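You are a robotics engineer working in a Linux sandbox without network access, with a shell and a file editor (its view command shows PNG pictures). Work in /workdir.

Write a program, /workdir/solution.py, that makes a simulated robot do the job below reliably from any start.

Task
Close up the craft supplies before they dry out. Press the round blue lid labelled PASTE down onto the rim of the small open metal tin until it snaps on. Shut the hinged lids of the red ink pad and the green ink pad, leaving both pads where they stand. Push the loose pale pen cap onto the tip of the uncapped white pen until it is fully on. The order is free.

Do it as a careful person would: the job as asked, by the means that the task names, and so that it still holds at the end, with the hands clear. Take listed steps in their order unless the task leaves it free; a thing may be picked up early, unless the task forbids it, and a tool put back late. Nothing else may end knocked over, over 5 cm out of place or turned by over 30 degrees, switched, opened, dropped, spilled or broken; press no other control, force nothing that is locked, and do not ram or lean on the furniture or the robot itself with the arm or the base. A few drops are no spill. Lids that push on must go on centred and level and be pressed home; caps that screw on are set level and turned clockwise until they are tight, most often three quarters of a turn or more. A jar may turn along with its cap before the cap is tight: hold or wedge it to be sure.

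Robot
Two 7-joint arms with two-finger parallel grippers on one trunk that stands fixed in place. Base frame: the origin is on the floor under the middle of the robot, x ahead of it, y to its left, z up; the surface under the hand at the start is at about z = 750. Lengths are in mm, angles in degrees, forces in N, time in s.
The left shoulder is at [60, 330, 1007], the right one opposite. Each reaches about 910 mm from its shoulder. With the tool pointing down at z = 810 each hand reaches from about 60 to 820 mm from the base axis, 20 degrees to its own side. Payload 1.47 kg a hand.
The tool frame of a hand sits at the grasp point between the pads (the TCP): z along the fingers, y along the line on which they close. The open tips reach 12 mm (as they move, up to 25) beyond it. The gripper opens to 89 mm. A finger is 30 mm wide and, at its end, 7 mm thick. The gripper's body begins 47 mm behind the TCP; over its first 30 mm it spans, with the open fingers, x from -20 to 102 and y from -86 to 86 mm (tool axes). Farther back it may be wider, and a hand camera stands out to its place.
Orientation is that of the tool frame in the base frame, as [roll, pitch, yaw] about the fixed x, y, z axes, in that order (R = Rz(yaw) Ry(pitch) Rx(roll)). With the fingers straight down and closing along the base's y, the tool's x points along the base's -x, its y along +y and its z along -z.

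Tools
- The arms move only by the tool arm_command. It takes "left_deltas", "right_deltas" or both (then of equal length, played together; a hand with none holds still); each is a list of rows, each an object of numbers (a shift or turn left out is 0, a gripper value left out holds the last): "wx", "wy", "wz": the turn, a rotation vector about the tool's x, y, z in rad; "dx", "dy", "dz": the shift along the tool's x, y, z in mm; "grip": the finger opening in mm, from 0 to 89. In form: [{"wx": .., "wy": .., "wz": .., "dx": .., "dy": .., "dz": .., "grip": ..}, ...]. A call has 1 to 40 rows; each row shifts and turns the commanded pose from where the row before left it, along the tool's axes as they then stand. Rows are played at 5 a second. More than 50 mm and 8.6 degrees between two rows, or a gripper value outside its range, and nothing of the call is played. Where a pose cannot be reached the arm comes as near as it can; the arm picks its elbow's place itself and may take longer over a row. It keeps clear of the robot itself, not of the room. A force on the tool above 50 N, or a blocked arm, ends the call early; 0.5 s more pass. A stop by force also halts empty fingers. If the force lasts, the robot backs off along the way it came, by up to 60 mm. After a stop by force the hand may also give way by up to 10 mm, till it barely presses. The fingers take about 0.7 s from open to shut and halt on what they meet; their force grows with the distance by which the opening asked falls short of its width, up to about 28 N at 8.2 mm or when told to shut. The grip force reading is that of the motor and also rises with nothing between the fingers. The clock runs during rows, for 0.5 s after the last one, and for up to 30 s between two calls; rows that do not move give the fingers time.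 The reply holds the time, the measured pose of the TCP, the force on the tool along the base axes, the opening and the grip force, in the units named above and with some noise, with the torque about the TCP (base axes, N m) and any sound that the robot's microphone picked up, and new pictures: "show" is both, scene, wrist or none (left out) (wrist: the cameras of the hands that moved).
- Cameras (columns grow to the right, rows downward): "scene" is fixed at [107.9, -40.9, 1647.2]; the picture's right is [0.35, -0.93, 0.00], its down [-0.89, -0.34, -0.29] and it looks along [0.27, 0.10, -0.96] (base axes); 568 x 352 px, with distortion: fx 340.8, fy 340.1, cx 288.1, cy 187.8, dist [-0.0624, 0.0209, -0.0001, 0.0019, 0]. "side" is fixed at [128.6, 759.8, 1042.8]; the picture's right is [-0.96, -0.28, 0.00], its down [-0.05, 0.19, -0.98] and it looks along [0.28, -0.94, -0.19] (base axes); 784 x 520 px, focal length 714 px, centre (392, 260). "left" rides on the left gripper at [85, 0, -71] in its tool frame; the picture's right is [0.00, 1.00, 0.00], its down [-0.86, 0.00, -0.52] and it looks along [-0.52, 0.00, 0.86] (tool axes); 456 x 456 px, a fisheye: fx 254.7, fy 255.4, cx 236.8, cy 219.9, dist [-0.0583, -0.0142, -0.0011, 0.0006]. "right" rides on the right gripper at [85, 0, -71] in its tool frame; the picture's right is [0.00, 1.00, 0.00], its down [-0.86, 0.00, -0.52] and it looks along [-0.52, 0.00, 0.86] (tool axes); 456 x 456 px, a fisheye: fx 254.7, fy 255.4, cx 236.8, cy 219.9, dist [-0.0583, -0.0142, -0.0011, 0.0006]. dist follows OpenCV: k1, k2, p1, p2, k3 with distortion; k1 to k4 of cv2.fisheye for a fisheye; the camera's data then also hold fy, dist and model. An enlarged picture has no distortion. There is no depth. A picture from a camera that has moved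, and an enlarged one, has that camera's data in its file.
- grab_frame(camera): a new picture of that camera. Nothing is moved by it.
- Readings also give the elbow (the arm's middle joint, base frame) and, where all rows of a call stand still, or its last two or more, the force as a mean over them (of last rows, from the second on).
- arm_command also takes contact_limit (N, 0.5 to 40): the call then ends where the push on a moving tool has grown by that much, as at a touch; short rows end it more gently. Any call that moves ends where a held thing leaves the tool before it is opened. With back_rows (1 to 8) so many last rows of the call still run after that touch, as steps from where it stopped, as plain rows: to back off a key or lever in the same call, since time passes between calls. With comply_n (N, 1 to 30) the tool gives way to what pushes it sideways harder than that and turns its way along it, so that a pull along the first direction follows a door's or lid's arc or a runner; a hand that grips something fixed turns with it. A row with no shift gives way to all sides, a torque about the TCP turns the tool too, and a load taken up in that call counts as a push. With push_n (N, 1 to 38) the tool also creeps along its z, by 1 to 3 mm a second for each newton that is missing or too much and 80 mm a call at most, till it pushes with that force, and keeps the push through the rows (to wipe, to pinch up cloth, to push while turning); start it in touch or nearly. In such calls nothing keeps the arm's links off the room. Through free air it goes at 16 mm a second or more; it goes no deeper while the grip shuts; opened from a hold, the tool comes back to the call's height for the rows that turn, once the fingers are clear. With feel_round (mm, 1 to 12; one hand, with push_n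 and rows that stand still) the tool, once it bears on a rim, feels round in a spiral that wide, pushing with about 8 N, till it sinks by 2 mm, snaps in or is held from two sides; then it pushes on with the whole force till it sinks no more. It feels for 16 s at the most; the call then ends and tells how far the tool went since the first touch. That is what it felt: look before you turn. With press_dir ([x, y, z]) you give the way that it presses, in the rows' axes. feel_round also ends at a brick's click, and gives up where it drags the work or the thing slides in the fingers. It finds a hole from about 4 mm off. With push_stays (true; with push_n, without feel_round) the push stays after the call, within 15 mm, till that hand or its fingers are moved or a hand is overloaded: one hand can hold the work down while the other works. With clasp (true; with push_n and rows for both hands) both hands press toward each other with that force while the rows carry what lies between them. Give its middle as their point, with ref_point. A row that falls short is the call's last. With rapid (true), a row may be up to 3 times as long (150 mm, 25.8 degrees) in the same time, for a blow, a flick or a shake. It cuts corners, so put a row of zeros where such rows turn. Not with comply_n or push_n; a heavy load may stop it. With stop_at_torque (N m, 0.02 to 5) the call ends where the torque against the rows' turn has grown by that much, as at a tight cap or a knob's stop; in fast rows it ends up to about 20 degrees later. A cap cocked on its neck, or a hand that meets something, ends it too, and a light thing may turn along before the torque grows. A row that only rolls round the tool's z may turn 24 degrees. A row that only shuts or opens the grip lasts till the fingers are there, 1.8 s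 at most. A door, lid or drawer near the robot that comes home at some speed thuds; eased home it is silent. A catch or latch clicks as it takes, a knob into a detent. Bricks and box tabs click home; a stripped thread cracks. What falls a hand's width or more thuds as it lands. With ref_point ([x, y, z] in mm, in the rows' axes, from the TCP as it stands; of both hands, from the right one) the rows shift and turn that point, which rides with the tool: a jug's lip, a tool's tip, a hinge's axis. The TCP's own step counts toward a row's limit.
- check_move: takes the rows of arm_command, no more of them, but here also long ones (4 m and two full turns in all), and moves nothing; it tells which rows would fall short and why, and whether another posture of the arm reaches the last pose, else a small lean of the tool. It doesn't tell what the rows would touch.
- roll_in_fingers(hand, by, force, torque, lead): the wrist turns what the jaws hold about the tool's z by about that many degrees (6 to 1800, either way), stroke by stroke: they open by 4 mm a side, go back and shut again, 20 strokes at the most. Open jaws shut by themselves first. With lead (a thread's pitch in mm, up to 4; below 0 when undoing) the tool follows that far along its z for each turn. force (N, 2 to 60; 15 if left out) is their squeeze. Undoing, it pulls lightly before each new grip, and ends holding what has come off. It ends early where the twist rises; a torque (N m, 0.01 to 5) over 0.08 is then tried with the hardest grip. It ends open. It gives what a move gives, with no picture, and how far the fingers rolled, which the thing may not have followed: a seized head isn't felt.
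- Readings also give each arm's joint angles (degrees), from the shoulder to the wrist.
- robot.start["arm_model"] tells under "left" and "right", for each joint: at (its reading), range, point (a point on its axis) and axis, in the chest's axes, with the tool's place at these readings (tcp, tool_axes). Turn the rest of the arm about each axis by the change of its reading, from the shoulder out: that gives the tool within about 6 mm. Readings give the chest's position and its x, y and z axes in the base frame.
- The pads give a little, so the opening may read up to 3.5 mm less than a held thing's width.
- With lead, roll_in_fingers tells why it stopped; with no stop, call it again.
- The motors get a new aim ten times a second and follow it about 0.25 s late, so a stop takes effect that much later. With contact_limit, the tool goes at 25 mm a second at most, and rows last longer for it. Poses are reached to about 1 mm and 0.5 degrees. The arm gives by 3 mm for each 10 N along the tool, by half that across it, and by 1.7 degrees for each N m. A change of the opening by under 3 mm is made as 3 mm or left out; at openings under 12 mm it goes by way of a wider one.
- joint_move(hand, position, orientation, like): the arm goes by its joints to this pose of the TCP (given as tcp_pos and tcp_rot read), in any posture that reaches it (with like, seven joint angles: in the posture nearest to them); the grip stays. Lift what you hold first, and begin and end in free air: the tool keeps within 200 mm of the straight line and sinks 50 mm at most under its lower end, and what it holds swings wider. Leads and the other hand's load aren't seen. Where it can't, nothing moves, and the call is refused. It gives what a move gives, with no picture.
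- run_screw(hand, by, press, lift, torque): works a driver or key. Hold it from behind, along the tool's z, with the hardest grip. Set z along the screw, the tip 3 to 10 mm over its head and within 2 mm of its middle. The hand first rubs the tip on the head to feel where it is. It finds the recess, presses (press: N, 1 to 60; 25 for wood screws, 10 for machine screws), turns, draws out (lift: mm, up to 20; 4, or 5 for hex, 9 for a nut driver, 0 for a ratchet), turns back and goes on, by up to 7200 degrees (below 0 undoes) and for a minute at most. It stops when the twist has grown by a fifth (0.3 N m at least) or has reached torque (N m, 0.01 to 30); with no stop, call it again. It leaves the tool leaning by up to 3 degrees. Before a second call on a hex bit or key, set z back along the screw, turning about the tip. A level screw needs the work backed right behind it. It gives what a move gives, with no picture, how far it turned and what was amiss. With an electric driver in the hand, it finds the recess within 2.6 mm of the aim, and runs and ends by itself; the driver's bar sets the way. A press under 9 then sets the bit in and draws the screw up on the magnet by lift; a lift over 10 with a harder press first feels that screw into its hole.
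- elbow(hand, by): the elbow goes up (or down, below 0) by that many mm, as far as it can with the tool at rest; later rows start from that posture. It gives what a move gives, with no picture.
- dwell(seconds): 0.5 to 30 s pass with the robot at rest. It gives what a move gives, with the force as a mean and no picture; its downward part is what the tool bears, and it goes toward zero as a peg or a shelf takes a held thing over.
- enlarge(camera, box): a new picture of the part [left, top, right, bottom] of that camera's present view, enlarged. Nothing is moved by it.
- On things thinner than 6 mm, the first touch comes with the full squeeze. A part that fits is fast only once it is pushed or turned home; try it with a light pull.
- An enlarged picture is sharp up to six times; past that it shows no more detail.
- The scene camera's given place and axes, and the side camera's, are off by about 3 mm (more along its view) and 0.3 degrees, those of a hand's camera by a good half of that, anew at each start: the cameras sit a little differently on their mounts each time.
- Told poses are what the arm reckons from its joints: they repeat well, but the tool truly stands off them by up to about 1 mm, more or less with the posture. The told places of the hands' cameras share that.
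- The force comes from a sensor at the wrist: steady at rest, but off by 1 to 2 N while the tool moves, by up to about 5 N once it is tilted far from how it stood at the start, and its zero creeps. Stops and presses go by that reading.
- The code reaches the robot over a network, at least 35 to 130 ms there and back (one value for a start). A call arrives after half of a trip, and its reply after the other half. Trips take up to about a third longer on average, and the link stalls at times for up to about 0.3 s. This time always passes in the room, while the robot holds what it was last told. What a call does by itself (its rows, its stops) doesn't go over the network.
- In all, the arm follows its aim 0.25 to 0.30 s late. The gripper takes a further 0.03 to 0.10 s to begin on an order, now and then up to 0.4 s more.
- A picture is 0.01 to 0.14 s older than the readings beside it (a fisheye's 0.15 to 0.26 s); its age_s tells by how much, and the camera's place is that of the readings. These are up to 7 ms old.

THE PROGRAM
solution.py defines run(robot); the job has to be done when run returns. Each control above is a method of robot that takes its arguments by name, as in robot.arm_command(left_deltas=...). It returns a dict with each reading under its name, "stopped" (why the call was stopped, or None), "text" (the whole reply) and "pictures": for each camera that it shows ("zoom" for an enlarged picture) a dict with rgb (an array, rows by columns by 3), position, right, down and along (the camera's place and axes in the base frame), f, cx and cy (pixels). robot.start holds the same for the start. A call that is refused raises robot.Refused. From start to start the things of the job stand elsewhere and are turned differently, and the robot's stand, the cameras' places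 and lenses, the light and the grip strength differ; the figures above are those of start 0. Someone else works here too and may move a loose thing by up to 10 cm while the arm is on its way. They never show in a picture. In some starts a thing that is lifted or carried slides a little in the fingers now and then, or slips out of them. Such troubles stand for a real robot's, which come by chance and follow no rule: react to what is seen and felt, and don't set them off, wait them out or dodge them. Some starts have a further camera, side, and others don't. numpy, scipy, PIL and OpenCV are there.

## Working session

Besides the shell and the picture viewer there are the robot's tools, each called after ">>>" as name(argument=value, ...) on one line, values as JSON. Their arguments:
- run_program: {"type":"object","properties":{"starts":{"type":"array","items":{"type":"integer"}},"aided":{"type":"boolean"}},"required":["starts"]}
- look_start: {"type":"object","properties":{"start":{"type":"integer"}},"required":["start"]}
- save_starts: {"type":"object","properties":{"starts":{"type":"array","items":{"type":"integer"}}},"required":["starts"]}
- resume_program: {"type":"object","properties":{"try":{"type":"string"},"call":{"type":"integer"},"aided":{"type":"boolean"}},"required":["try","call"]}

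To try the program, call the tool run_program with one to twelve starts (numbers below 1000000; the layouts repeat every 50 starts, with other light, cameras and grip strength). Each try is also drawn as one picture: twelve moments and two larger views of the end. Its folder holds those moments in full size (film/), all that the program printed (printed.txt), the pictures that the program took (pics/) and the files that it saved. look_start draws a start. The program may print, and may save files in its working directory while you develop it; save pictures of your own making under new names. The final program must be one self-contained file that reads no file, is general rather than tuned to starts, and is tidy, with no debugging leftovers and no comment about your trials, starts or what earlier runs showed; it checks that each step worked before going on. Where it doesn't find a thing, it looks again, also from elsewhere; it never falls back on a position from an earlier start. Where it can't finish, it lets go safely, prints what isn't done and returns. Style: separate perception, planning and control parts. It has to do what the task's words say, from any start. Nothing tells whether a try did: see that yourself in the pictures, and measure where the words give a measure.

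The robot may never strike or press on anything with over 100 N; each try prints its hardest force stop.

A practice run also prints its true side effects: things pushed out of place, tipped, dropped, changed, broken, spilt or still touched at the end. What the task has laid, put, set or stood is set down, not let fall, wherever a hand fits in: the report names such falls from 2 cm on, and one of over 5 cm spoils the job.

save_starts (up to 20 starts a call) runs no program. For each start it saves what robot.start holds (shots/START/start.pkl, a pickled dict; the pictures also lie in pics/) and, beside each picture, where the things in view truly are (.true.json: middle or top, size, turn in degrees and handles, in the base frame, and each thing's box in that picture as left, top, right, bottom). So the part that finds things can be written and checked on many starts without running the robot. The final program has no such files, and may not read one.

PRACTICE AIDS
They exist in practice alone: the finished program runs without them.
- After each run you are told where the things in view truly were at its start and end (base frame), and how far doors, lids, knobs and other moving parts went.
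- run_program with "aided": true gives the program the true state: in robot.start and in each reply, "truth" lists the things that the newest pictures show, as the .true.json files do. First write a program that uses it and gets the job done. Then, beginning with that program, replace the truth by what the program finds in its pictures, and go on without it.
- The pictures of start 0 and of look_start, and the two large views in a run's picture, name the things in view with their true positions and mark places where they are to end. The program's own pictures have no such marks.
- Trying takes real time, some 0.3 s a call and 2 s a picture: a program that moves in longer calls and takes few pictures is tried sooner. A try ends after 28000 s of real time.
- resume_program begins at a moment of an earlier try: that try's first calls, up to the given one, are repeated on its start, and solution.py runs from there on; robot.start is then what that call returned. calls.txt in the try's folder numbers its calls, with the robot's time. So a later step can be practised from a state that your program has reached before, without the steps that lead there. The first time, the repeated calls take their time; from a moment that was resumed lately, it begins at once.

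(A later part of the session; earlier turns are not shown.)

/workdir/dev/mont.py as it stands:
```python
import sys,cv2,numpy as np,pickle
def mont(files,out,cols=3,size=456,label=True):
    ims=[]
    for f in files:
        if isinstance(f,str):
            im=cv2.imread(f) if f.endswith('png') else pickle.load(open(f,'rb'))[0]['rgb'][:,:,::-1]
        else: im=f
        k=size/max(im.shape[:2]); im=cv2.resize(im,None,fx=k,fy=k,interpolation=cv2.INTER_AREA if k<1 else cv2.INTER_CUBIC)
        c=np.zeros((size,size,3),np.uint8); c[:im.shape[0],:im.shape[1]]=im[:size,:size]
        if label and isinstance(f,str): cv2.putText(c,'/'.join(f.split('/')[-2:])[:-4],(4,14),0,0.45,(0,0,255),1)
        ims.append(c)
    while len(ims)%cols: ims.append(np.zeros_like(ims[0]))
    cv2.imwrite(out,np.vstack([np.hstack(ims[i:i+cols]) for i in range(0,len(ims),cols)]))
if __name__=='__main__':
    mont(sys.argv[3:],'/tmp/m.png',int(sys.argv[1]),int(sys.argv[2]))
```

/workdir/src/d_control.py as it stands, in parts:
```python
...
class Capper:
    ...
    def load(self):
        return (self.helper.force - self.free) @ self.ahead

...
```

>>> run_program(starts=[55,63,72,79,66], aided=true)

```text
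start 55: the program ran to its end; ended at 601 s after 383 calls; force stops 0; side effects: none; picture: runs/033_start55/film.png
truly, at the start (base frame, mm): paste tin middle [252.0, 144.0, 761.0], turned -153.0 degrees; lid of the red ink pad middle [429.0, 200.0, 789.0], turned to 95.0 degrees (shut 0.0, open 125.0); lid of the green ink pad middle [428.0, -240.0, 789.0], turned to 95.0 degrees (shut 0.0, open 125.0); white pen middle [396.0, 8.0, 754.0], turned -102.0 degrees; buy gifts sticker middle [567.0, -213.0, 753.0], its own corners [[566.0, -200.0, 753.0], [555.0, -229.0, 753.0], [568.0, -225.0, 753.0], [580.0, -196.0, 753.0]], 100% lying open; bake cookies sticker middle [604.0, -189.0, 753.0], its own corners [[604.0, -174.0, 753.0], [590.0, -209.0, 753.0], [604.0, -203.0, 753.0], [618.0, -168.0, 753.0]], 100% lying open; robin sticker middle [615.0, -241.0, 753.0], its own corners [[603.0, -231.0, 753.0], [604.0, -258.0, 753.0], [624.0, -255.0, 753.0], [625.0, -227.0, 753.0]], 100% lying open; sticker palette board middle [624.0, -221.0, 751.0], turned -117.0 degrees; holly sticker middle [636.0, -200.0, 753.0], its own corners [[627.0, -193.0, 753.0], [631.0, -216.0, 753.0], [640.0, -215.0, 753.0], [646.0, -187.0, 753.0]], 100% lying open; scrap of backing paper middle [535.0, -285.0, 751.0], its own corners [[515.0, -269.0, 752.0], [523.0, -308.0, 752.0], [555.0, -301.0, 751.0], [546.0, -262.0, 751.0]], 100% lying open; fir tree sticker middle [653.0, -261.0, 753.0], its own corners [[640.0, -247.0, 753.0], [639.0, -266.0, 753.0], [666.0, -273.0, 753.0], [666.0, -256.0, 753.0]], 100% lying open; wrap presents sticker middle [675.0, -220.0, 753.0], its own corners [[665.0, -208.0, 753.0], [663.0, -229.0, 753.0], [684.0, -231.0, 753.0],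 [686.0, -210.0, 753.0]], 100% lying open; scrap of backing paper middle [560.0, -330.0, 751.0], its own corners [[544.0, -305.0, 752.0], [531.0, -323.0, 752.0], [576.0, -355.0, 753.0], [589.0, -337.0, 753.0]], 100% lying open; green ink pad middle [390.0, -240.0, 756.0], turned -90.0 degrees; red ink pad middle [390.0, 200.0, 756.0], turned -90.0 degrees; paste tin lid middle [420.0, -70.0, 754.0], turned -90.0 degrees
truly, at the end (base frame, mm): paste tin middle [252.0, 145.0, 761.0], turned -153.0 degrees; lid of the red ink pad middle [389.0, 200.0, 765.0], turned to -0.0 degrees (shut 0.0, open 125.0); lid of the green ink pad middle [389.0, -241.0, 765.0], turned to -0.0 degrees (shut 0.0, open 125.0); white pen middle [391.0, 10.0, 755.0], turned 47.0 degrees; green ink pad middle [389.0, -241.0, 756.0], turned -90.0 degrees; scrap of backing paper middle [560.0, -330.0, 751.0], its own corners [[544.0, -305.0, 752.0], [531.0, -323.0, 752.0], [576.0, -355.0, 753.0], [589.0, -337.0, 753.0]], 100% lying open; scrap of backing paper middle [535.0, -285.0, 751.0], its own corners [[515.0, -269.0, 752.0], [523.0, -308.0, 752.0], [555.0, -301.0, 751.0], [546.0, -262.0, 751.0]], 100% lying open; red ink pad middle [389.0, 200.0, 756.0], turned -90.0 degrees; cover of the dark sticker book middle [609.0, 397.0, 760.0], turned to -0.0 degrees (shut 0.0, open 183.0); dark sticker book middle [609.0, 396.0, 755.0], turned -57.0 degrees; orange flower sticker middle [577.0, 244.0, 771.0], its own corners [[564.0, 252.0, 771.0], [562.0, 239.0, 771.0], [588.0, 235.0, 771.0], [586.0, 254.0, 771.0]], 100% lying open; olive sprig sticker middle [613.0, 259.0, 772.0], its own corners [[605.0, 273.0, 772.0], [603.0, 244.0, 772.0], [620.0, 248.0, 772.0], [624.0, 273.0, 772.0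]], 100% lying open; buy gifts sticker middle [567.0, -213.0, 753.0], its own corners [[566.0, -200.0, 753.0], [555.0, -229.0, 753.0], [568.0, -225.0, 753.0], [580.0, -196.0, 753.0]], 100% lying open; leaf sticker middle [580.0, 201.0, 771.0], its own corners [[573.0, 214.0, 771.0], [573.0, 197.0, 770.0], [587.0, 187.0, 771.0], [586.0, 204.0, 771.0]], 100% lying open; amber flower sticker middle [640.0, 286.0, 773.0], its own corners [[630.0, 296.0, 773.0], [630.0, 276.0, 772.0], [650.0, 276.0, 773.0], [655.0, 290.0, 773.0]], 100% lying open; paste tin lid middle [252.0, 145.0, 771.0], turned -130.0 degrees
truly, parts that move: lid of the red ink pad turns from 0 (shut) to 125 (open) degrees: 95 at the start, -0 to 95 on the way, -0 at the end; lid of the green ink pad turns from 0 (shut) to 125 (open) degrees: 95 at the start, -0 to 95 on the way, -0 at the end; cover of the dark sticker book turns from 0 (shut) to 183 (open) degrees: -0 at the start, -0 to -0 on the way, -0 at the end
END belief [252. 144. 772.] -> [299.  88. 772.]
While tin: the tin isn't where it was.
END dropped lid at 45.0
While tin: the lid isn't in the fingers.
While tin: the lid had to be laid flat first.
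END dropped lid at 34.0
While tin: the lid isn't in the fingers.
While tin: the lid had to be laid flat first.
While pen: experiment.
END ok [True, True, True, True]
END real 659s calls 383

start 63: the program ran to its end; ended at 846 s after 556 calls; force stops 0; side effects: none; picture: runs/033_start63/film.png
truly, at the start (base frame, mm): paste tin middle [269.0, 2.0, 761.0], turned 146.0 degrees; lid of the red ink pad middle [429.0, 150.0, 789.0], turned to 95.0 degrees (shut 0.0, open 125.0); lid of the green ink pad middle [429.0, -290.0, 789.0], turned to 95.0 degrees (shut 0.0, open 125.0); white pen middle [396.0, -42.0, 754.0], turned -102.0 degrees; leaf sticker middle [580.0, 151.0, 771.0], its own corners [[573.0, 165.0, 771.0], [573.0, 147.0, 770.0], [587.0, 137.0, 771.0], [586.0, 154.0, 771.0]], 100% lying open; orange flower sticker middle [577.0, 194.0, 771.0], its own corners [[564.0, 202.0, 771.0], [562.0, 189.0, 771.0], [588.0, 186.0, 771.0], [586.0, 204.0, 771.0]], 100% lying open; pink flower sticker middle [599.0, 125.0, 771.0], its own corners [[591.0, 138.0, 771.0], [587.0, 118.0, 770.0], [607.0, 113.0, 771.0], [610.0, 133.0, 771.0]], 100% lying open; red ink pad middle [390.0, 150.0, 756.0], turned -90.0 degrees; amber flower sticker middle [608.0, 167.0, 771.0], its own corners [[598.0, 179.0, 771.0], [596.0, 158.0, 771.0], [622.0, 161.0, 772.0], [619.0, 176.0, 772.0]], 100% lying open; olive sprig sticker middle [613.0, 209.0, 772.0], its own corners [[605.0, 223.0, 772.0], [603.0, 194.0, 772.0], [620.0, 198.0, 772.0], [624.0, 223.0, 772.0]], 100% lying open; leaf sticker middle [638.0, 140.0, 772.0], its own corners [[632.0, 149.0, 772.0], [631.0, 126.0, 771.0], [643.0, 132.0, 772.0], [644.0, 154.0, 772.0]], 100% lying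 open; flower sticker book middle [634.0, 184.0, 761.0], turned -59.0 degrees; green elastic of the sticker book middle [641.0, 102.0, 755.0], its own corners [[615.0, 93.0, 751.0], [618.0, 80.0, 751.0], [634.0, 88.0, 752.0], [678.0, 133.0, 759.0]], 61% lying open; mint flower sticker middle [664.0, 162.0, 772.0], its own corners [[658.0, 174.0, 772.0], [656.0, 151.0, 772.0], [674.0, 153.0, 772.0], [673.0, 171.0, 773.0]], 100% lying open; amber flower sticker middle [640.0, 236.0, 773.0], its own corners [[630.0, 246.0, 773.0], [630.0, 226.0, 772.0], [650.0, 226.0, 773.0], [655.0, 240.0, 773.0]], 100% lying open; leaf sticker middle [658.0, 206.0, 773.0], its own corners [[646.0, 215.0, 773.0], [649.0, 203.0, 773.0], [670.0, 196.0, 773.0], [668.0, 210.0, 773.0]], 100% lying open
truly, at the end (base frame, mm): paste tin middle [269.0, 2.0, 761.0], turned 146.0 degrees; lid of the red ink pad middle [388.0, 150.0, 765.0], turned to -0.0 degrees (shut 0.0, open 125.0); lid of the green ink pad middle [389.0, -290.0, 765.0], turned to -0.0 degrees (shut 0.0, open 125.0); white pen middle [415.0, -45.0, 754.0], turned -112.0 degrees; green ink pad middle [389.0, -290.0, 756.0], turned -90.0 degrees; scrap of backing paper middle [535.0, -335.0, 751.0], its own corners [[515.0, -319.0, 752.0], [524.0, -358.0, 752.0], [555.0, -351.0, 751.0], [546.0, -312.0, 751.0]], 100% lying open; scrap of backing paper middle [560.0, -380.0, 751.0], its own corners [[544.0, -355.0, 752.0], [531.0, -373.0, 752.0], [576.0, -405.0, 753.0], [589.0, -387.0, 753.0]], 100% lying open; white pen cap middle [321.0, -195.0, 755.0], turned -180.0 degrees; cover of the dark sticker book middle [608.0, 347.0, 760.0], turned to -0.0 degrees (shut 0.0, open 183.0); buy gifts sticker middle [567.0, -262.0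, 753.0], its own corners [[566.0, -250.0, 753.0], [555.0, -279.0, 753.0], [568.0, -275.0, 753.0], [580.0, -245.0, 753.0]], 100% lying open; dark sticker book middle [609.0, 346.0, 755.0], turned -57.0 degrees; red gift tag middle [570.0, 550.0, 751.0], turned -82.0 degrees; red ink pad middle [388.0, 150.0, 756.0], turned -90.0 degrees; robin sticker middle [615.0, -291.0, 753.0], its own corners [[603.0, -281.0, 753.0], [604.0, -308.0, 753.0], [625.0, -305.0, 753.0], [625.0, -277.0, 753.0]], 100% lying open; orange flower sticker middle [576.0, 194.0, 771.0], its own corners [[564.0, 202.0, 771.0], [562.0, 189.0, 771.0], [587.0, 185.0, 771.0], [586.0, 204.0, 771.0]], 100% lying open; bake cookies sticker middle [604.0, -238.0, 753.0], its own corners [[604.0, -224.0, 753.0], [590.0, -259.0, 753.0], [604.0, -253.0, 753.0], [618.0, -218.0, 753.0]], 100% lying open
truly, parts that move: lid of the red ink pad turns from 0 (shut) to 125 (open) degrees: 95 at the start, -0 to 95 on the way, -0 at the end; lid of the green ink pad turns from 0 (shut) to 125 (open) degrees: 95 at the start, -0 to 95 on the way, -0 at the end; cover of the dark sticker book turns from 0 (shut) to 183 (open) degrees: -0 at the start, -0 to -0 on the way, -0 at the end; spine of the flower sticker book turns from 90 (shut) to 0 (open) degrees: -0 at the start, -0 to -0 on the way, -0 at the end
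END belief [269.   2. 772.] -> [329.  12. 772.]
While tin: the tin isn't where it was.
END dropped lid at 18.0
While tin: the lid isn't in the fingers.
While tin: the lid had to be laid flat first.
END dropped lid at 12.0
While tin: the lid isn't in the fingers.
While tin: the lid had to be laid flat first.
While pen: the fingers didn't come down beside the cap.
While pen: the fingers didn't come down beside the cap.
While pen: the fingers didn't come down beside the cap.
While pen: the fingers didn't come down beside the cap.
While pen: the fingers didn't come down beside the cap.
While pen: the fingers didn't come down beside the cap.
While pen: the fingers didn't come down beside the cap.
While pen: the fingers didn't come down beside the cap.
While pen: the fingers didn't come down beside the cap.
While pen: the fingers didn't come down beside the cap.
While pen: the fingers didn't come down beside the cap.
While pen: the fingers didn't come down beside the cap.
END ok [True, True, True, False]
END real 882s calls 556

start 72: the program ran to its end; ended at 526 s after 344 calls; force stops 0; side effects: none; picture: runs/033_start72/film.png
truly, at the start (base frame, mm): paste tin middle [624.0, -3.0, 761.0], turned -138.0 degrees; lid of the red ink pad middle [479.0, 250.0, 789.0], turned to 95.0 degrees (shut 0.0, open 125.0); lid of the green ink pad middle [479.0, -190.0, 789.0], turned to 95.0 degrees (shut 0.0, open 125.0); white pen middle [446.0, 58.0, 754.0], turned -102.0 degrees; red ink pad middle [440.0, 250.0, 756.0], turned -90.0 degrees; green ink pad middle [440.0, -190.0, 756.0], turned -90.0 degrees; leaf sticker middle [630.0, 251.0, 771.0], its own corners [[623.0, 265.0, 771.0], [623.0, 247.0, 770.0], [637.0, 237.0, 771.0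], [636.0, 254.0, 771.0]], 100% lying open; orange flower sticker middle [627.0, 294.0, 771.0], its own corners [[614.0, 302.0, 771.0], [612.0, 289.0, 771.0], [638.0, 286.0, 771.0], [636.0, 304.0, 771.0]], 100% lying open; pink flower sticker middle [649.0, 225.0, 771.0], its own corners [[641.0, 238.0, 771.0], [637.0, 218.0, 770.0], [657.0, 213.0, 771.0], [660.0, 233.0, 771.0]], 100% lying open; scrap of backing paper middle [585.0, -235.0, 751.0], its own corners [[565.0, -219.0, 752.0], [574.0, -258.0, 752.0], [605.0, -251.0, 751.0], [596.0, -212.0, 751.0]], 100% lying open; amber flower sticker middle [658.0, 267.0, 771.0], its own corners [[648.0, 279.0, 771.0], [646.0, 258.0, 771.0], [672.0, 261.0, 772.0], [669.0, 276.0, 772.0]], 100% lying open; olive sprig sticker middle [663.0, 309.0, 772.0], its own corners [[655.0, 323.0, 772.0], [653.0, 294.0, 772.0], [670.0, 298.0, 772.0], [674.0, 323.0, 772.0]], 100% lying open; scrap of backing paper middle [610.0, -280.0, 751.0], its own corners [[594.0, -255.0, 752.0], [581.0, -273.0, 752.0], [626.0, -305.0, 753.0], [639.0, -287.0, 753.0]], 100% lying open; leaf sticker middle [688.0, 240.0, 772.0], its own corners [[682.0, 249.0, 772.0], [681.0, 226.0, 771.0], [693.0, 232.0, 772.0], [694.0, 254.0, 772.0]], 100% lying open; buy gifts sticker middle [617.0, -162.0, 753.0], its own corners [[616.0, -150.0, 753.0], [605.0, -179.0, 753.0], [618.0, -175.0, 753.0], [630.0, -145.0, 753.0]], 100% lying open; flower sticker book middle [684.0, 284.0, 761.0], turned -59.0 degrees
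truly, at the end (base frame, mm): paste tin middle [624.0, -4.0, 761.0], turned -138.0 degrees; lid of the red ink pad middle [439.0, 250.0, 765.0], turned to -0.0 degrees (shut 0.0, open 125.0); lid of the green ink pad middle [438.0, -189.0, 765.0], turned to -0.0 degrees (shut 0.0, open 125.0); white pen middle [428.0, 49.0, 755.0], turned 53.0 degrees; red ink pad middle [439.0, 250.0, 756.0], turned -90.0 degrees; green ink pad middle [438.0, -189.0, 756.0], turned -90.0 degrees; orange flower sticker middle [627.0, 294.0, 771.0], its own corners [[614.0, 302.0, 771.0], [612.0, 289.0, 771.0], [638.0, 286.0, 771.0], [636.0, 304.0, 771.0]], 100% lying open; scrap of backing paper middle [610.0, -280.0, 751.0], its own corners [[594.0, -255.0, 752.0], [581.0, -273.0, 752.0], [626.0, -305.0, 753.0], [639.0, -287.0, 753.0]], 100% lying open; scrap of backing paper middle [585.0, -235.0, 751.0], its own corners [[565.0, -219.0, 752.0], [574.0, -258.0, 752.0], [605.0, -251.0, 751.0], [596.0, -212.0, 751.0]], 100% lying open; cover of the dark sticker book middle [658.0, 447.0, 760.0], turned to -0.0 degrees (shut 0.0, open 183.0); leaf sticker middle [630.0, 251.0, 771.0], its own corners [[623.0, 265.0, 771.0], [623.0, 247.0, 770.0], [637.0, 237.0, 771.0], [636.0, 254.0, 771.0]], 100% lying open; dark sticker book middle [659.0, 446.0, 755.0], turned -57.0 degrees; olive sprig sticker middle [663.0, 309.0, 772.0], its own corners [[655.0, 323.0, 772.0], [653.0, 294.0, 772.0], [670.0, 298.0, 772.0], [674.0, 323.0, 772.0]], 100% lying open; amber flower sticker middle [658.0, 267.0, 771.0], its own corners [[648.0, 279.0, 771.0], [646.0, 258.0, 771.0], [672.0, 261.0, 772.0], [669.0, 276.0, 772.0]], 100% lying open; amber flower sticker middle [690.0, 336.0, 773.0], its own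 corners [[680.0, 346.0, 773.0], [680.0, 326.0, 772.0], [700.0, 326.0, 773.0], [705.0, 340.0, 773.0]], 100% lying open; pink flower sticker middle [649.0, 225.0, 771.0], its own corners [[641.0, 238.0, 771.0], [637.0, 218.0, 770.0], [657.0, 213.0, 771.0], [660.0, 233.0, 771.0]], 100% lying open
truly, parts that move: lid of the red ink pad turns from 0 (shut) to 125 (open) degrees: 95 at the start, -0 to 95 on the way, -0 at the end; lid of the green ink pad turns from 0 (shut) to 125 (open) degrees: 95 at the start, 0 to 95 on the way, -0 at the end; cover of the dark sticker book turns from 0 (shut) to 183 (open) degrees: -0 at the start, -0 to -0 on the way, -0 at the end
END belief [624.  -3. 772.] -> [653. -84. 772.]
While tin: the tin isn't where it was.
END dropped lid at 34.0
While tin: the lid isn't in the fingers.
While tin: the lid had to be laid flat first.
END dropped lid at 58.0
While tin: the lid isn't in the fingers.
While pen: experiment.
END ok [True, True, True, True]
END real 600s calls 344

start 79: the program ran to its end; ended at 497 s after 345 calls; force stops 0; side effects: none; picture: runs/033_start79/film.png
truly, at the start (base frame, mm): paste tin middle [472.0, 53.0, 761.0], turned -12.0 degrees; lid of the red ink pad middle [479.0, 150.0, 789.0], turned to 95.0 degrees (shut 0.0, open 125.0); lid of the green ink pad middle [478.0, -290.0, 789.0], turned to 95.0 degrees (shut 0.0, open 125.0); white pen middle [446.0, -43.0, 754.0], turned -102.0 degrees; green ink pad middle [440.0, -290.0, 756.0], turned -90.0 degrees; scrap of backing paper middle [585.0, -335.0, 751.0], its own corners [[565.0, -319.0, 752.0], [573.0, -358.0, 752.0], [605.0, -351.0, 751.0], [596.0, -312.0, 751.0]], 100% lying open; scrap of backing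 paper middle [610.0, -380.0, 751.0], its own corners [[594.0, -355.0, 752.0], [581.0, -373.0, 752.0], [626.0, -405.0, 753.0], [638.0, -387.0, 753.0]], 100% lying open; buy gifts sticker middle [617.0, -263.0, 753.0], its own corners [[616.0, -250.0, 753.0], [605.0, -279.0, 753.0], [618.0, -275.0, 753.0], [630.0, -246.0, 753.0]], 100% lying open; white pen cap middle [371.0, -195.0, 755.0], turned -180.0 degrees; robin sticker middle [665.0, -291.0, 753.0], its own corners [[653.0, -281.0, 753.0], [654.0, -308.0, 753.0], [674.0, -305.0, 753.0], [675.0, -277.0, 753.0]], 100% lying open; bake cookies sticker middle [654.0, -239.0, 753.0], its own corners [[654.0, -224.0, 753.0], [640.0, -259.0, 753.0], [654.0, -253.0, 753.0], [668.0, -218.0, 753.0]], 100% lying open; sticker palette board middle [674.0, -271.0, 751.0], turned -117.0 degrees; paste tin lid middle [470.0, -120.0, 754.0], turned -90.0 degrees; fir tree sticker middle [703.0, -311.0, 753.0], its own corners [[690.0, -297.0, 753.0], [689.0, -316.0, 753.0], [716.0, -323.0, 753.0], [716.0, -306.0, 753.0]], 100% lying open; holly sticker middle [686.0, -250.0, 753.0], its own corners [[677.0, -243.0, 753.0], [681.0, -267.0, 753.0], [690.0, -265.0, 753.0], [696.0, -237.0, 753.0]], 100% lying open; red ink pad middle [440.0, 150.0, 756.0], turned -90.0 degrees
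truly, at the end (base frame, mm): paste tin middle [474.0, 53.0, 761.0], turned -12.0 degrees; lid of the red ink pad middle [438.0, 149.0, 765.0], turned to -0.0 degrees (shut 0.0, open 125.0); lid of the green ink pad middle [441.0, -290.0, 765.0], turned to -0.0 degrees (shut 0.0, open 125.0); white pen middle [439.0, -50.0, 755.0], turned -124.0 degrees; green ink pad middle [441.0, -290.0, 756.0], turned -90.0 degrees; scrap of backing paper middle [585.0, -335.0, 751.0], its own corners [[565.0, -319.0, 752.0], [573.0, -358.0, 752.0], [605.0, -351.0, 751.0], [596.0, -312.0, 751.0]], 100% lying open; scrap of backing paper middle [610.0, -380.0, 751.0], its own corners [[594.0, -355.0, 752.0], [581.0, -373.0, 752.0], [626.0, -405.0, 753.0], [638.0, -387.0, 753.0]], 100% lying open; red ink pad middle [438.0, 149.0, 756.0], turned -90.0 degrees; buy gifts sticker middle [617.0, -263.0, 753.0], its own corners [[616.0, -250.0, 753.0], [605.0, -279.0, 753.0], [618.0, -275.0, 753.0], [630.0, -246.0, 753.0]], 100% lying open; cover of the dark sticker book middle [659.0, 347.0, 760.0], turned to -0.0 degrees (shut 0.0, open 183.0); dark sticker book middle [659.0, 346.0, 755.0], turned -57.0 degrees; red gift tag middle [620.0, 550.0, 751.0], turned -82.0 degrees; robin sticker middle [665.0, -291.0, 753.0], its own corners [[653.0, -281.0, 753.0], [654.0, -308.0, 753.0], [674.0, -305.0, 753.0], [675.0, -277.0, 753.0]], 100% lying open; orange flower sticker middle [627.0, 194.0, 771.0], its own corners [[614.0, 202.0, 771.0], [612.0, 189.0, 771.0], [638.0, 185.0, 771.0], [636.0, 204.0, 771.0]], 100% lying open; bake cookies sticker middle [654.0, -239.0, 753.0], its own corners [[654.0, -224.0, 753.0], [640.0, -259.0, 753.0], [654.0, -253.0, 753.0], [668.0, -218.0, 753.0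]], 100% lying open; sticker palette board middle [674.0, -271.0, 751.0], turned -117.0 degrees
truly, parts that move: lid of the red ink pad turns from 0 (shut) to 125 (open) degrees: 95 at the start, -0 to 95 on the way, -0 at the end; lid of the green ink pad turns from 0 (shut) to 125 (open) degrees: 95 at the start, -0 to 95 on the way, -0 at the end; cover of the dark sticker book turns from 0 (shut) to 183 (open) degrees: -0 at the start, -0 to -0 on the way, -0 at the end
END belief [472.  53. 772.] -> [550.  82. 772.]
While tin: the tin isn't where it was.
END dropped lid at 58.0
While tin: the lid isn't in the fingers.
END dropped lid at 12.0
While tin: the lid isn't in the fingers.
While tin: the lid had to be laid flat first.
While pen: experiment.
END ok [True, True, True, True]
END real 565s calls 345

start 66: the program ran to its end; ended at 599 s after 389 calls; force stops 0; side effects: none; picture: runs/033_start66/film.png
truly, at the start (base frame, mm): paste tin middle [425.0, 91.0, 761.0], turned -92.0 degrees; lid of the red ink pad middle [479.0, 200.0, 789.0], turned to 95.0 degrees (shut 0.0, open 125.0); lid of the green ink pad middle [478.0, -240.0, 789.0], turned to 95.0 degrees (shut 0.0, open 125.0); white pen middle [446.0, 7.0, 754.0], turned -102.0 degrees; green ink pad middle [440.0, -240.0, 756.0], turned -90.0 degrees; scrap of backing paper middle [585.0, -285.0, 751.0], its own corners [[565.0, -269.0, 752.0], [573.0, -308.0, 752.0], [605.0, -301.0, 751.0], [596.0, -262.0, 751.0]], 100% lying open; buy gifts sticker middle [617.0, -213.0, 753.0], its own corners [[616.0, -200.0, 753.0], [605.0, -229.0, 753.0], [618.0, -225.0, 753.0], [630.0, -196.0, 753.0]], 100% lying open; bake cookies sticker middle [654.0, -189.0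, 753.0], its own corners [[654.0, -174.0, 753.0], [640.0, -209.0, 753.0], [654.0, -203.0, 753.0], [668.0, -168.0, 753.0]], 100% lying open; scrap of backing paper middle [610.0, -330.0, 751.0], its own corners [[594.0, -305.0, 752.0], [581.0, -323.0, 752.0], [626.0, -355.0, 753.0], [639.0, -337.0, 753.0]], 100% lying open; robin sticker middle [665.0, -241.0, 753.0], its own corners [[653.0, -231.0, 753.0], [654.0, -258.0, 753.0], [674.0, -255.0, 753.0], [675.0, -227.0, 753.0]], 100% lying open; paste tin lid middle [470.0, -70.0, 754.0], turned -90.0 degrees; sticker palette board middle [674.0, -221.0, 751.0], turned -117.0 degrees; white pen cap middle [371.0, -145.0, 755.0], turned -180.0 degrees; holly sticker middle [686.0, -200.0, 753.0], its own corners [[677.0, -193.0, 753.0], [681.0, -217.0, 753.0], [690.0, -215.0, 753.0], [696.0, -187.0, 753.0]], 100% lying open; red ink pad middle [440.0, 200.0, 756.0], turned -90.0 degrees; fir tree sticker middle [703.0, -261.0, 753.0], its own corners [[690.0, -247.0, 753.0], [689.0, -266.0, 753.0], [716.0, -273.0, 753.0], [716.0, -256.0, 753.0]], 100% lying open
truly, at the end (base frame, mm): paste tin middle [424.0, 92.0, 761.0], turned -92.0 degrees; lid of the red ink pad middle [439.0, 200.0, 765.0], turned to -0.0 degrees (shut 0.0, open 125.0); lid of the green ink pad middle [438.0, -240.0, 765.0], turned to -0.0 degrees (shut 0.0, open 125.0); white pen middle [439.0, -1.0, 755.0], turned 55.0 degrees; green ink pad middle [438.0, -240.0, 756.0], turned -90.0 degrees; red ink pad middle [439.0, 200.0, 756.0], turned -90.0 degrees; scrap of backing paper middle [585.0, -285.0, 751.0], its own corners [[565.0, -269.0, 752.0], [573.0, -308.0, 752.0], [605.0, -301.0, 751.0], [596.0, -262.0, 751.0]], 100% lying open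; scrap of backing paper middle [610.0, -330.0, 751.0], its own corners [[594.0, -305.0, 752.0], [581.0, -323.0, 752.0], [626.0, -355.0, 753.0], [639.0, -337.0, 753.0]], 100% lying open; cover of the dark sticker book middle [659.0, 397.0, 760.0], turned to -0.0 degrees (shut 0.0, open 183.0); dark sticker book middle [659.0, 396.0, 755.0], turned -57.0 degrees; orange flower sticker middle [627.0, 244.0, 771.0], its own corners [[614.0, 252.0, 771.0], [612.0, 239.0, 771.0], [638.0, 235.0, 771.0], [636.0, 254.0, 771.0]], 100% lying open; paste tin lid middle [424.0, 92.0, 771.0], turned 11.0 degrees; buy gifts sticker middle [617.0, -213.0, 753.0], its own corners [[616.0, -200.0, 753.0], [605.0, -229.0, 753.0], [618.0, -225.0, 753.0], [630.0, -196.0, 753.0]], 100% lying open; olive sprig sticker middle [663.0, 259.0, 772.0], its own corners [[655.0, 273.0, 772.0], [653.0, 244.0, 772.0], [670.0, 248.0, 772.0], [674.0, 273.0, 772.0]], 100% lying open; leaf sticker middle [630.0, 201.0, 771.0], its own corners [[623.0, 214.0, 771.0], [623.0, 197.0, 770.0], [637.0, 187.0, 771.0], [636.0, 204.0, 771.0]], 100% lying open; red gift tag middle [620.0, 600.0, 751.0], turned -82.0 degrees
truly, parts that move: lid of the red ink pad turns from 0 (shut) to 125 (open) degrees: 95 at the start, -0 to 95 on the way, -0 at the end; lid of the green ink pad turns from 0 (shut) to 125 (open) degrees: 95 at the start, -0 to 95 on the way, -0 at the end; cover of the dark sticker book turns from 0 (shut) to 183 (open) degrees: -0 at the start, -0 to -0 on the way, -0 at the end
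END belief [425.  91. 772.] -> [473.  51. 772.]
While tin: the lid isn't in the fingers.
While tin: the tin isn't where it was.
END dropped lid at 45.0
While tin: the lid isn't in the fingers.
While tin: the lid had to be laid flat first.
END dropped lid at 18.0
While tin: the lid isn't in the fingers.
While tin: the lid had to be laid flat first.
While pen: experiment.
END ok [True, True, True, True]
END real 668s calls 389
```

```bash
cd /workdir && grep -n "While\|MEASURE\|LEADS\|HELD" runs/033_start63/log.txt | head -70
```

```text
12:   LEADS red pad [([390.0, 153.0], 0.92), ([412.0, 182.0], 0.37), ([390.0, 112.0], 0.31)]
13:   LEADS green pad [([388.0, -296.0], 0.89), ([388.0, -256.0], 0.34), ([414.0, -324.0], 0.32)]
14:   LEADS lid [([418.0, -121.0], 1.0)]
15:   LEADS tin [([268.0, 2.0], 0.69)]
16:   LEADS pen [([392.0, -42.0], 0.75), ([434.0, -51.0], 0.5), ([612.0, 280.0], 0.46)]
17:   LEADS cap [([717.0, 277.0], 0.44), ([318.0, -194.0], 0.43), ([756.0, 212.0], 0.4)]
20:   v020 MEASURE red pad [390.0, 153.0, 763.0] -> [390.6, 150.5, 763.0] y0.0 s0.91 o95 ov0 n[0.0, 0.0]  T[390.0, 150.0, 756.0] y-90.0 t0
38:   v038 MEASURE red pad [391.0, 150.0, 763.0] -> [391.7, 150.0, 763.0] y-180.0 s0.76 o18 ov0 n[0.0, 0.0]  T[388.0, 150.0, 756.0] y-90.0 t0
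40:   v040 MEASURE green pad [388.0, -296.0, 763.0] -> [390.4, -289.9, 763.0] y0.0 s0.89 o95 ov0 n[0.0, 0.0]  T[390.0, -290.0, 756.0] y-90.0 t0
58:   v058 MEASURE green pad [390.0, -290.0, 763.0] -> [389.0, -290.0, 763.0] y0.0 s0.75 o0 ov0 n[0.0, 0.0]  T[389.0, -290.0, 756.0] y-90.0 t0
63:   v063 MEASURE tin [268.0, 2.0, 772.0] -> [269.1, 1.9, 772.0] y0.0 s1.00 o0 ov0 n[0.0, 0.0]  T[269.0, 2.0, 761.0] y146.0 t0
68:   v068 MEASURE lid [418.0, -121.0, 757.0] -> [419.9, -120.0, 758.2] y0.0 s1.00 o0 ov0 n[0.3, -0.0]  T[420.0, -120.0, 754.0] y-90.0 t0
79:   v078 MEASURE tin [329.0, 12.0, 772.0] -> None  T[269.0, 2.0, 761.0] y146.0 t0
80:While tin: the tin isn't where it was.
92:   v090 MEASURE tin [329.0, 12.0, 772.0] -> None  T[269.0, 2.0, 761.0] y146.0 t0
94:   LEADS tin [([269.0, 2.0], 0.71)]
97:   v095 MEASURE tin [269.0, 2.0, 772.0] -> [269.2, 1.8, 772.0] y0.0 s1.00 o0 ov0 n[0.0, 0.0]  T[269.0, 2.0, 761.0] y146.0 t0
101:   v099 MEASURE lid [279.0, -92.0, 757.0] -> [280.5, -91.0, 759.1] y0.0 s1.00 o0 ov0 n[0.6, -0.1]  T[281.0, -91.0, 754.0] y-119.0 t0
111:   v109 MEASURE tin [269.0, 2.0, 772.0] -> [268.9, 1.6, 772.0] y0.0 s1.00 o0 ov0 n[0.0, 0.0]  T[269.0, 2.0, 761.0] y146.0 t0
116:While tin: the lid isn't in the fingers.
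131:   v133 MEASURE lid [287.0, 5.0, 757.0] -> [306.0, 6.2, 772.7] y0.0 s1.00 o0 ov0 n[11.5, -3.0]  T[306.0, 7.0, 768.0] y104.0 t23
144:While tin: the lid had to be laid flat first.
150:   v151 MEASURE lid [296.0, 106.0, 757.0] -> [295.4, 105.5, 758.6] y0.0 s1.00 o0 ov0 n[0.5, 0.0]  T[296.0, 105.0, 754.0] y105.0 t0
160:   v161 MEASURE tin [269.0, 2.0, 772.0] -> [268.8, 2.4, 772.0] y0.0 s0.99 o0 ov0 n[0.0, 0.0]  T[269.0, 2.0, 761.0] y146.0 t0
165:While tin: the lid isn't in the fingers.
173:   v172 MEASURE lid [281.0, 5.0, 757.0] -> [308.9, 10.0, 771.8] y0.0 s1.00 o0 ov0 n[21.4, 4.3]  T[307.0, 9.0, 768.0] y-89.0 t23
176:   v175 MEASURE lid [309.0, 10.0, 772.0] -> [308.7, 9.6, 771.8] y0.0 s1.00 o0 ov0 n[21.6, 4.8]  T[307.0, 9.0, 768.0] y-89.0 t23
190:While tin: the lid had to be laid flat first.
205:   v209 MEASURE lid [300.0, 106.0, 757.0] -> [300.2, 106.7, 758.4] y0.0 s1.00 o0 ov0 n[0.3, -0.0]  T[300.0, 106.0, 754.0] y-92.0 t0
215:   v219 MEASURE tin [269.0, 2.0, 772.0] -> [269.3, 2.7, 772.0] y0.0 s0.99 o0 ov0 n[0.0, 0.0]  T[269.0, 2.0, 761.0] y146.0 t0
217:   v221 HELD [269.7, 2.2, 792.3] [269.6, 2.2, 792.8] y0.0 s0.94 o0 ov0 n[0.3, 0.0]  T[269.0, 2.0, 788.0] y48.0 t0
219:   v223 HELD [268.8, 3.7, 785.8] [268.8, 3.7, 786.3] y0.0 s0.91 o0 ov0 n[0.5, 0.0]  T[269.0, 3.0, 781.0] y48.0 t0
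221:   v225 HELD [269.6, 2.5, 785.8] [269.5, 2.5, 786.4] y0.0 s0.94 o0 ov0 n[0.6, 0.1]  T[269.0, 2.0, 781.0] y48.0 t0
232:   v236 MEASURE lid [269.0, 3.0, 776.0] -> [269.2, 2.6, 776.4] y0.0 s1.00 o0 ov0 n[0.8, 0.0]  T[269.0, 2.0, 772.0] y48.0 t0
249:   v253 MEASURE lid [269.0, 3.0, 776.0] -> [269.0, 2.6, 775.1] y0.0 s1.00 o0 ov0 n[0.7, 0.0]  T[269.0, 2.0, 771.0] y48.0 t0
253:   v257 MEASURE pen [392.0, -42.0, 754.0] -> [395.1, -35.2, 754.5] y-13.0 s0.69 o0 ov0 n[0.0, 0.0]  T[395.0, -35.0, 754.0] y-103.0 t90
259:   v263 MEASURE pen [395.0, -35.0, 754.0] -> [394.7, -35.0, 754.5] y-13.6 s0.65 o0 ov0 n[0.0, 0.0]  T[395.0, -35.0, 754.0] y-103.0 t90
277:   v281 MEASURE pen [415.0, -45.0, 754.0] -> [413.0, -44.2, 754.5] y-21.4 s0.73 o0 ov0 n[0.0, 0.0]  T[415.0, -45.0, 754.0] y-112.0 t90
282:   v286 MEASURE cap [717.0, 277.0, 755.0] -> [723.5, 265.8, 755.0] y120.0 s0.45 o0 ov0 n[0.0, 0.0]  T[321.0, -195.0, 755.0] y-180.0 t90
287:While pen: the fingers didn't come down beside the cap.
294:   v297 MEASURE pen [413.0, -44.0, 754.0] -> [413.1, -43.9, 754.5] y-21.4 s0.75 o0 ov0 n[0.0, 0.0]  T[415.0, -45.0, 754.0] y-112.0 t90
300:   v303 MEASURE cap [724.0, 266.0, 755.0] -> [723.9, 264.9, 755.0] y120.0 s0.43 o0 ov0 n[0.0, 0.0]  T[321.0, -195.0, 755.0] y-180.0 t90
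305:While pen: the fingers didn't come down beside the cap.
321:   v329 MEASURE pen [413.0, -44.0, 754.0] -> [413.2, -44.2, 754.5] y-21.4 s0.75 o0 ov0 n[0.0, 0.0]  T[415.0, -45.0, 754.0] y-112.0 t90
326:   v334 MEASURE cap [724.0, 265.0, 755.0] -> None  T[321.0, -195.0, 755.0] y-180.0 t90
329:   LEADS cap [([719.0, 278.0], 0.44), ([758.0, 212.0], 0.4), ([578.0, 259.0], 0.35)]
332:   v340 MEASURE cap [719.0, 278.0, 755.0] -> [722.7, 267.0, 755.0] y120.0 s0.45 o0 ov0 n[0.0, 0.0]  T[321.0, -195.0, 755.0] y-180.0 t90
337:While pen: the fingers didn't come down beside the cap.
344:   v351 MEASURE pen [413.0, -44.0, 754.0] -> [414.7, -44.7, 754.5] y-21.4 s0.74 o0 ov0 n[0.0, 0.0]  T[415.0, -45.0, 754.0] y-112.0 t90
350:   v357 MEASURE cap [723.0, 267.0, 755.0] -> [723.0, 266.2, 755.0] y120.0 s0.41 o0 ov0 n[0.0, 0.0]  T[321.0, -195.0, 755.0] y-180.0 t90
355:While pen: the fingers didn't come down beside the cap.
362:   v368 MEASURE pen [415.0, -45.0, 754.0] -> [413.0, -43.8, 754.5] y-21.6 s0.75 o0 ov0 n[0.0, 0.0]  T[415.0, -45.0, 754.0] y-112.0 t90
368:   v374 MEASURE cap [723.0, 266.0, 755.0] -> [723.4, 265.3, 755.0] y120.0 s0.45 o0 ov0 n[0.0, 0.0]  T[321.0, -195.0, 755.0] y-180.0 t90
373:While pen: the fingers didn't come down beside the cap.
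389:   v400 MEASURE pen [413.0, -44.0, 754.0] -> [413.5, -44.2, 754.5] y-21.4 s0.73 o0 ov0 n[0.0, 0.0]  T[415.0, -45.0, 754.0] y-112.0 t90
394:   v405 MEASURE cap [723.0, 265.0, 755.0] -> [724.1, 264.7, 755.0] y120.0 s0.44 o0 ov0 n[0.0, 0.0]  T[321.0, -195.0, 755.0] y-180.0 t90
399:While pen: the fingers didn't come down beside the cap.
406:   v416 MEASURE pen [414.0, -44.0, 754.0] -> [413.0, -44.0, 754.5] y-21.4 s0.73 o0 ov0 n[0.0, 0.0]  T[415.0, -45.0, 754.0] y-112.0 t90
412:   v422 MEASURE cap [724.0, 265.0, 755.0] -> None  T[321.0, -195.0, 755.0] y-180.0 t90
415:   LEADS cap [([717.0, 278.0], 0.44), ([756.0, 214.0], 0.42), ([576.0, 259.0], 0.35)]
418:   v428 MEASURE cap [717.0, 278.0, 755.0] -> [723.4, 265.6, 755.0] y120.0 s0.44 o0 ov0 n[0.0, 0.0]  T[321.0, -195.0, 755.0] y-180.0 t90
423:While pen: the fingers didn't come down beside the cap.
430:   v439 MEASURE pen [413.0, -44.0, 754.0] -> [413.5, -44.1, 754.5] y-21.6 s0.74 o0 ov0 n[0.0, 0.0]  T[415.0, -45.0, 754.0] y-112.0 t90
436:   v445 MEASURE cap [723.0, 266.0, 755.0] -> [723.5, 264.6, 755.0] y121.0 s0.43 o0 ov0 n[0.0, 0.0]  T[321.0, -195.0, 755.0] y-180.0 t90
441:While pen: the fingers didn't come down beside the cap.
457:   v471 MEASURE pen [413.0, -44.0, 754.0] -> [413.4, -44.0, 754.5] y-21.4 s0.73 o0 ov0 n[0.0, 0.0]  T[415.0, -45.0, 754.0] y-112.0 t90
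462:   v476 MEASURE cap [723.0, 265.0, 755.0] -> [728.8, 256.5, 755.0] y120.0 s0.40 o0 ov0 n[0.0, 0.0]  T[321.0, -195.0, 755.0] y-180.0 t90
467:While pen: the fingers didn't come down beside the cap.
474:   v487 MEASURE pen [413.0, -44.0, 754.0] -> [412.9, -44.0, 754.5] y-21.4 s0.75 o0 ov0 n[0.0, 0.0]  T[415.0, -45.0, 754.0] y-112.0 t90
480:   v493 MEASURE cap [729.0, 256.0, 755.0] -> None  T[321.0, -195.0, 755.0] y-180.0 t90
```

View /workdir/runs/033_start63/film.png

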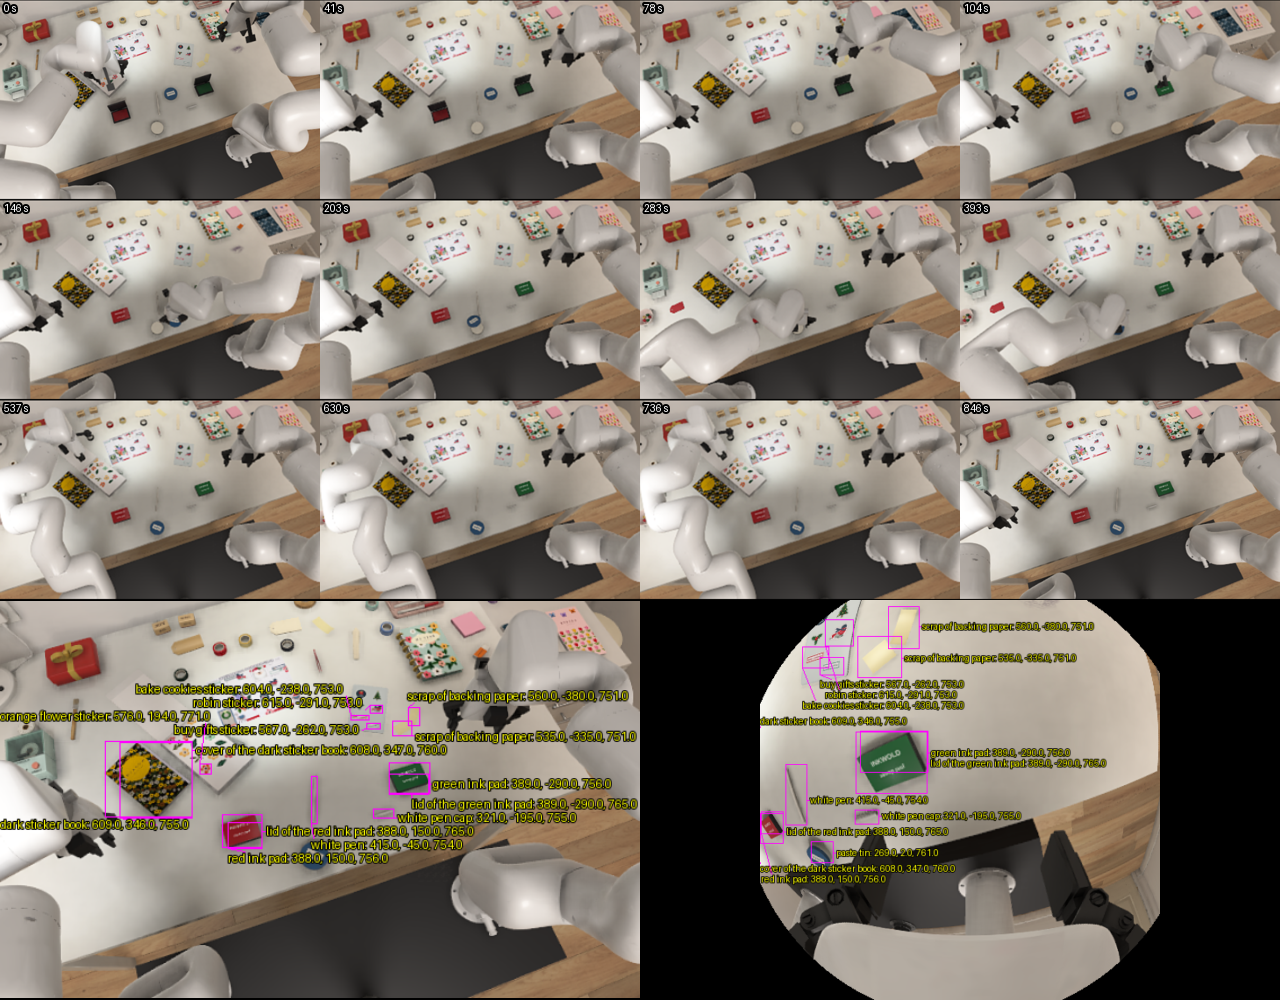

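```bash
cd /workdir && sed -n 278,292p runs/033_start63/log.txt && ls runs/033_start63 | head -20 && cat dev/ds.py && ls dev && python3 - <<'EOF'
import pickle,cv2,numpy as np
ims=[]
for n in (286,303,340):
    p=pickle.load(open('/workdir/runs/033_start63/v%03d.pkl'%n,'rb'))[0]['rgb']
    ims.append(cv2.resize(p,(int(p.shape[1]*480/p.shape[0]),480)))
cv2.imwrite('/tmp/m.png',np.hstack(ims)[...,::-1])
EOF
```

```text
#282 442s R lift_clear<travel<park<take        [400.5, -39.9, 930.5] y158.5 F[-0.5, -0.3, 0.3] w88.8 
#283 444s R swing<travel<park<take             [379.8, -400.6, 960.0] y159.9 F[-0.1, -0.2, 0.4] w88.8 q[-12, -28, 0, 144, 0, 63, 8] 
#284 447s L swing<travel<look<locate           [697.8, 279.8, 930.2] y120.0 F[-0.2, -0.1, 0.0] w88.8 q[-1, 36, 8, 73, -5, 71, -53] 
#285 449s L travel<look<locate<bring_cap       [716.4, 278.2, 849.6] y120.0 F[-0.1, -0.3, -0.1] w88.8 
   v286 MEASURE cap [717.0, 277.0, 755.0] -> [723.5, 265.8, 755.0] y120.0 s0.45 o0 ov0 n[0.0, 0.0]  T[321.0, -195.0, 755.0] y-180.0 t90
#287 451s L travel<grasp<bring_cap<cap_pen     [726.2, 258.5, 812.7] y120.0 F[-0.3, -0.1, 0.1] w88.8 
#288 453s L grip<grasp<bring_cap<cap_pen       [726.4, 258.4, 813.0] y120.0 F[-0.3, -0.1, 0.0] w21.6 
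#289 455s L touch_down<grasp<bring_cap<cap_pen [726.8, 258.5, 790.6] y120.0 F[-0.2, -0.4, 0.3] w21.6 CONTACT
#290 456s L touch_down<grasp<bring_cap<cap_pen [727.0, 258.4, 790.5] y120.0 F[-0.1, -0.5, 1.7] w21.6 
While pen: the fingers didn't come down beside the cap.
#291 457s L rise<release<let_go                [726.1, 258.6, 820.3] y120.0 F[-0.3, -0.4, -0.2] w21.6 
#292 458s L rise<lift_clear<let_go             [726.7, 258.6, 850.1] y120.0 F[-0.1, -0.1, -0.2] w21.6 
#293 460s L lift_clear<let_go                  [696.2, 261.6, 929.9] y120.0 F[-0.4, -0.6, -0.1] w21.6 
#294 462s L swing<travel<park<take             [379.7, 400.2, 959.7] y-160.1 F[0.2, -0.3, 0.2] w21.6 q[-13, -28, 0, 144, 0, 63, 7] 
#295 464s R swing<travel<look<locate           [399.1, -38.6, 929.8] y158.7 F[-0.1, 0.1, 0.6] w88.8 q[37, -2, 4, 125, 0, 56, 62] 
calls.txt
film
film.png
log.txt
pics
printed.txt
solution.py
v003.pkl
v004.pkl
v006.pkl
v007.pkl
v009.pkl
v012.pkl
v013.pkl
v015.pkl
v017.pkl
v020.pkl
v038.pkl
v040.pkl
v058.pkl
import pickle,glob,numpy as np,sys
sys.path.insert(0,'/workdir/dev')
from mont import mont
IDS=[0,1,3,4,5,6,9,13,18,27,29]
_c={}
def data(i):
    if i not in _c:
        _c[i]=pickle.load(open(f'/workdir/runs/013_start{i}/data.pkl','rb'))
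    return _c[i]
build.sh
c1.py
capstat.py
capviews.py
common.py
ds.py
e1.py
e10.py
e11.py
e12.py
e13.py
e14.py
e2.py
e3.py
e30.py
e31.py
e32.py
e33.py
e34.py
e35.py
e36.py
e4.py
e5.py
e6.py
e7.py
e8.py
e9.py
h.py
lib0.py
mont.py
o1.py
p1.py
p2.py
sub.py
t1.py
t2.py
t3.py
t4.py
tab.py
tinviews.py
wrap.py
yawtest.py
```

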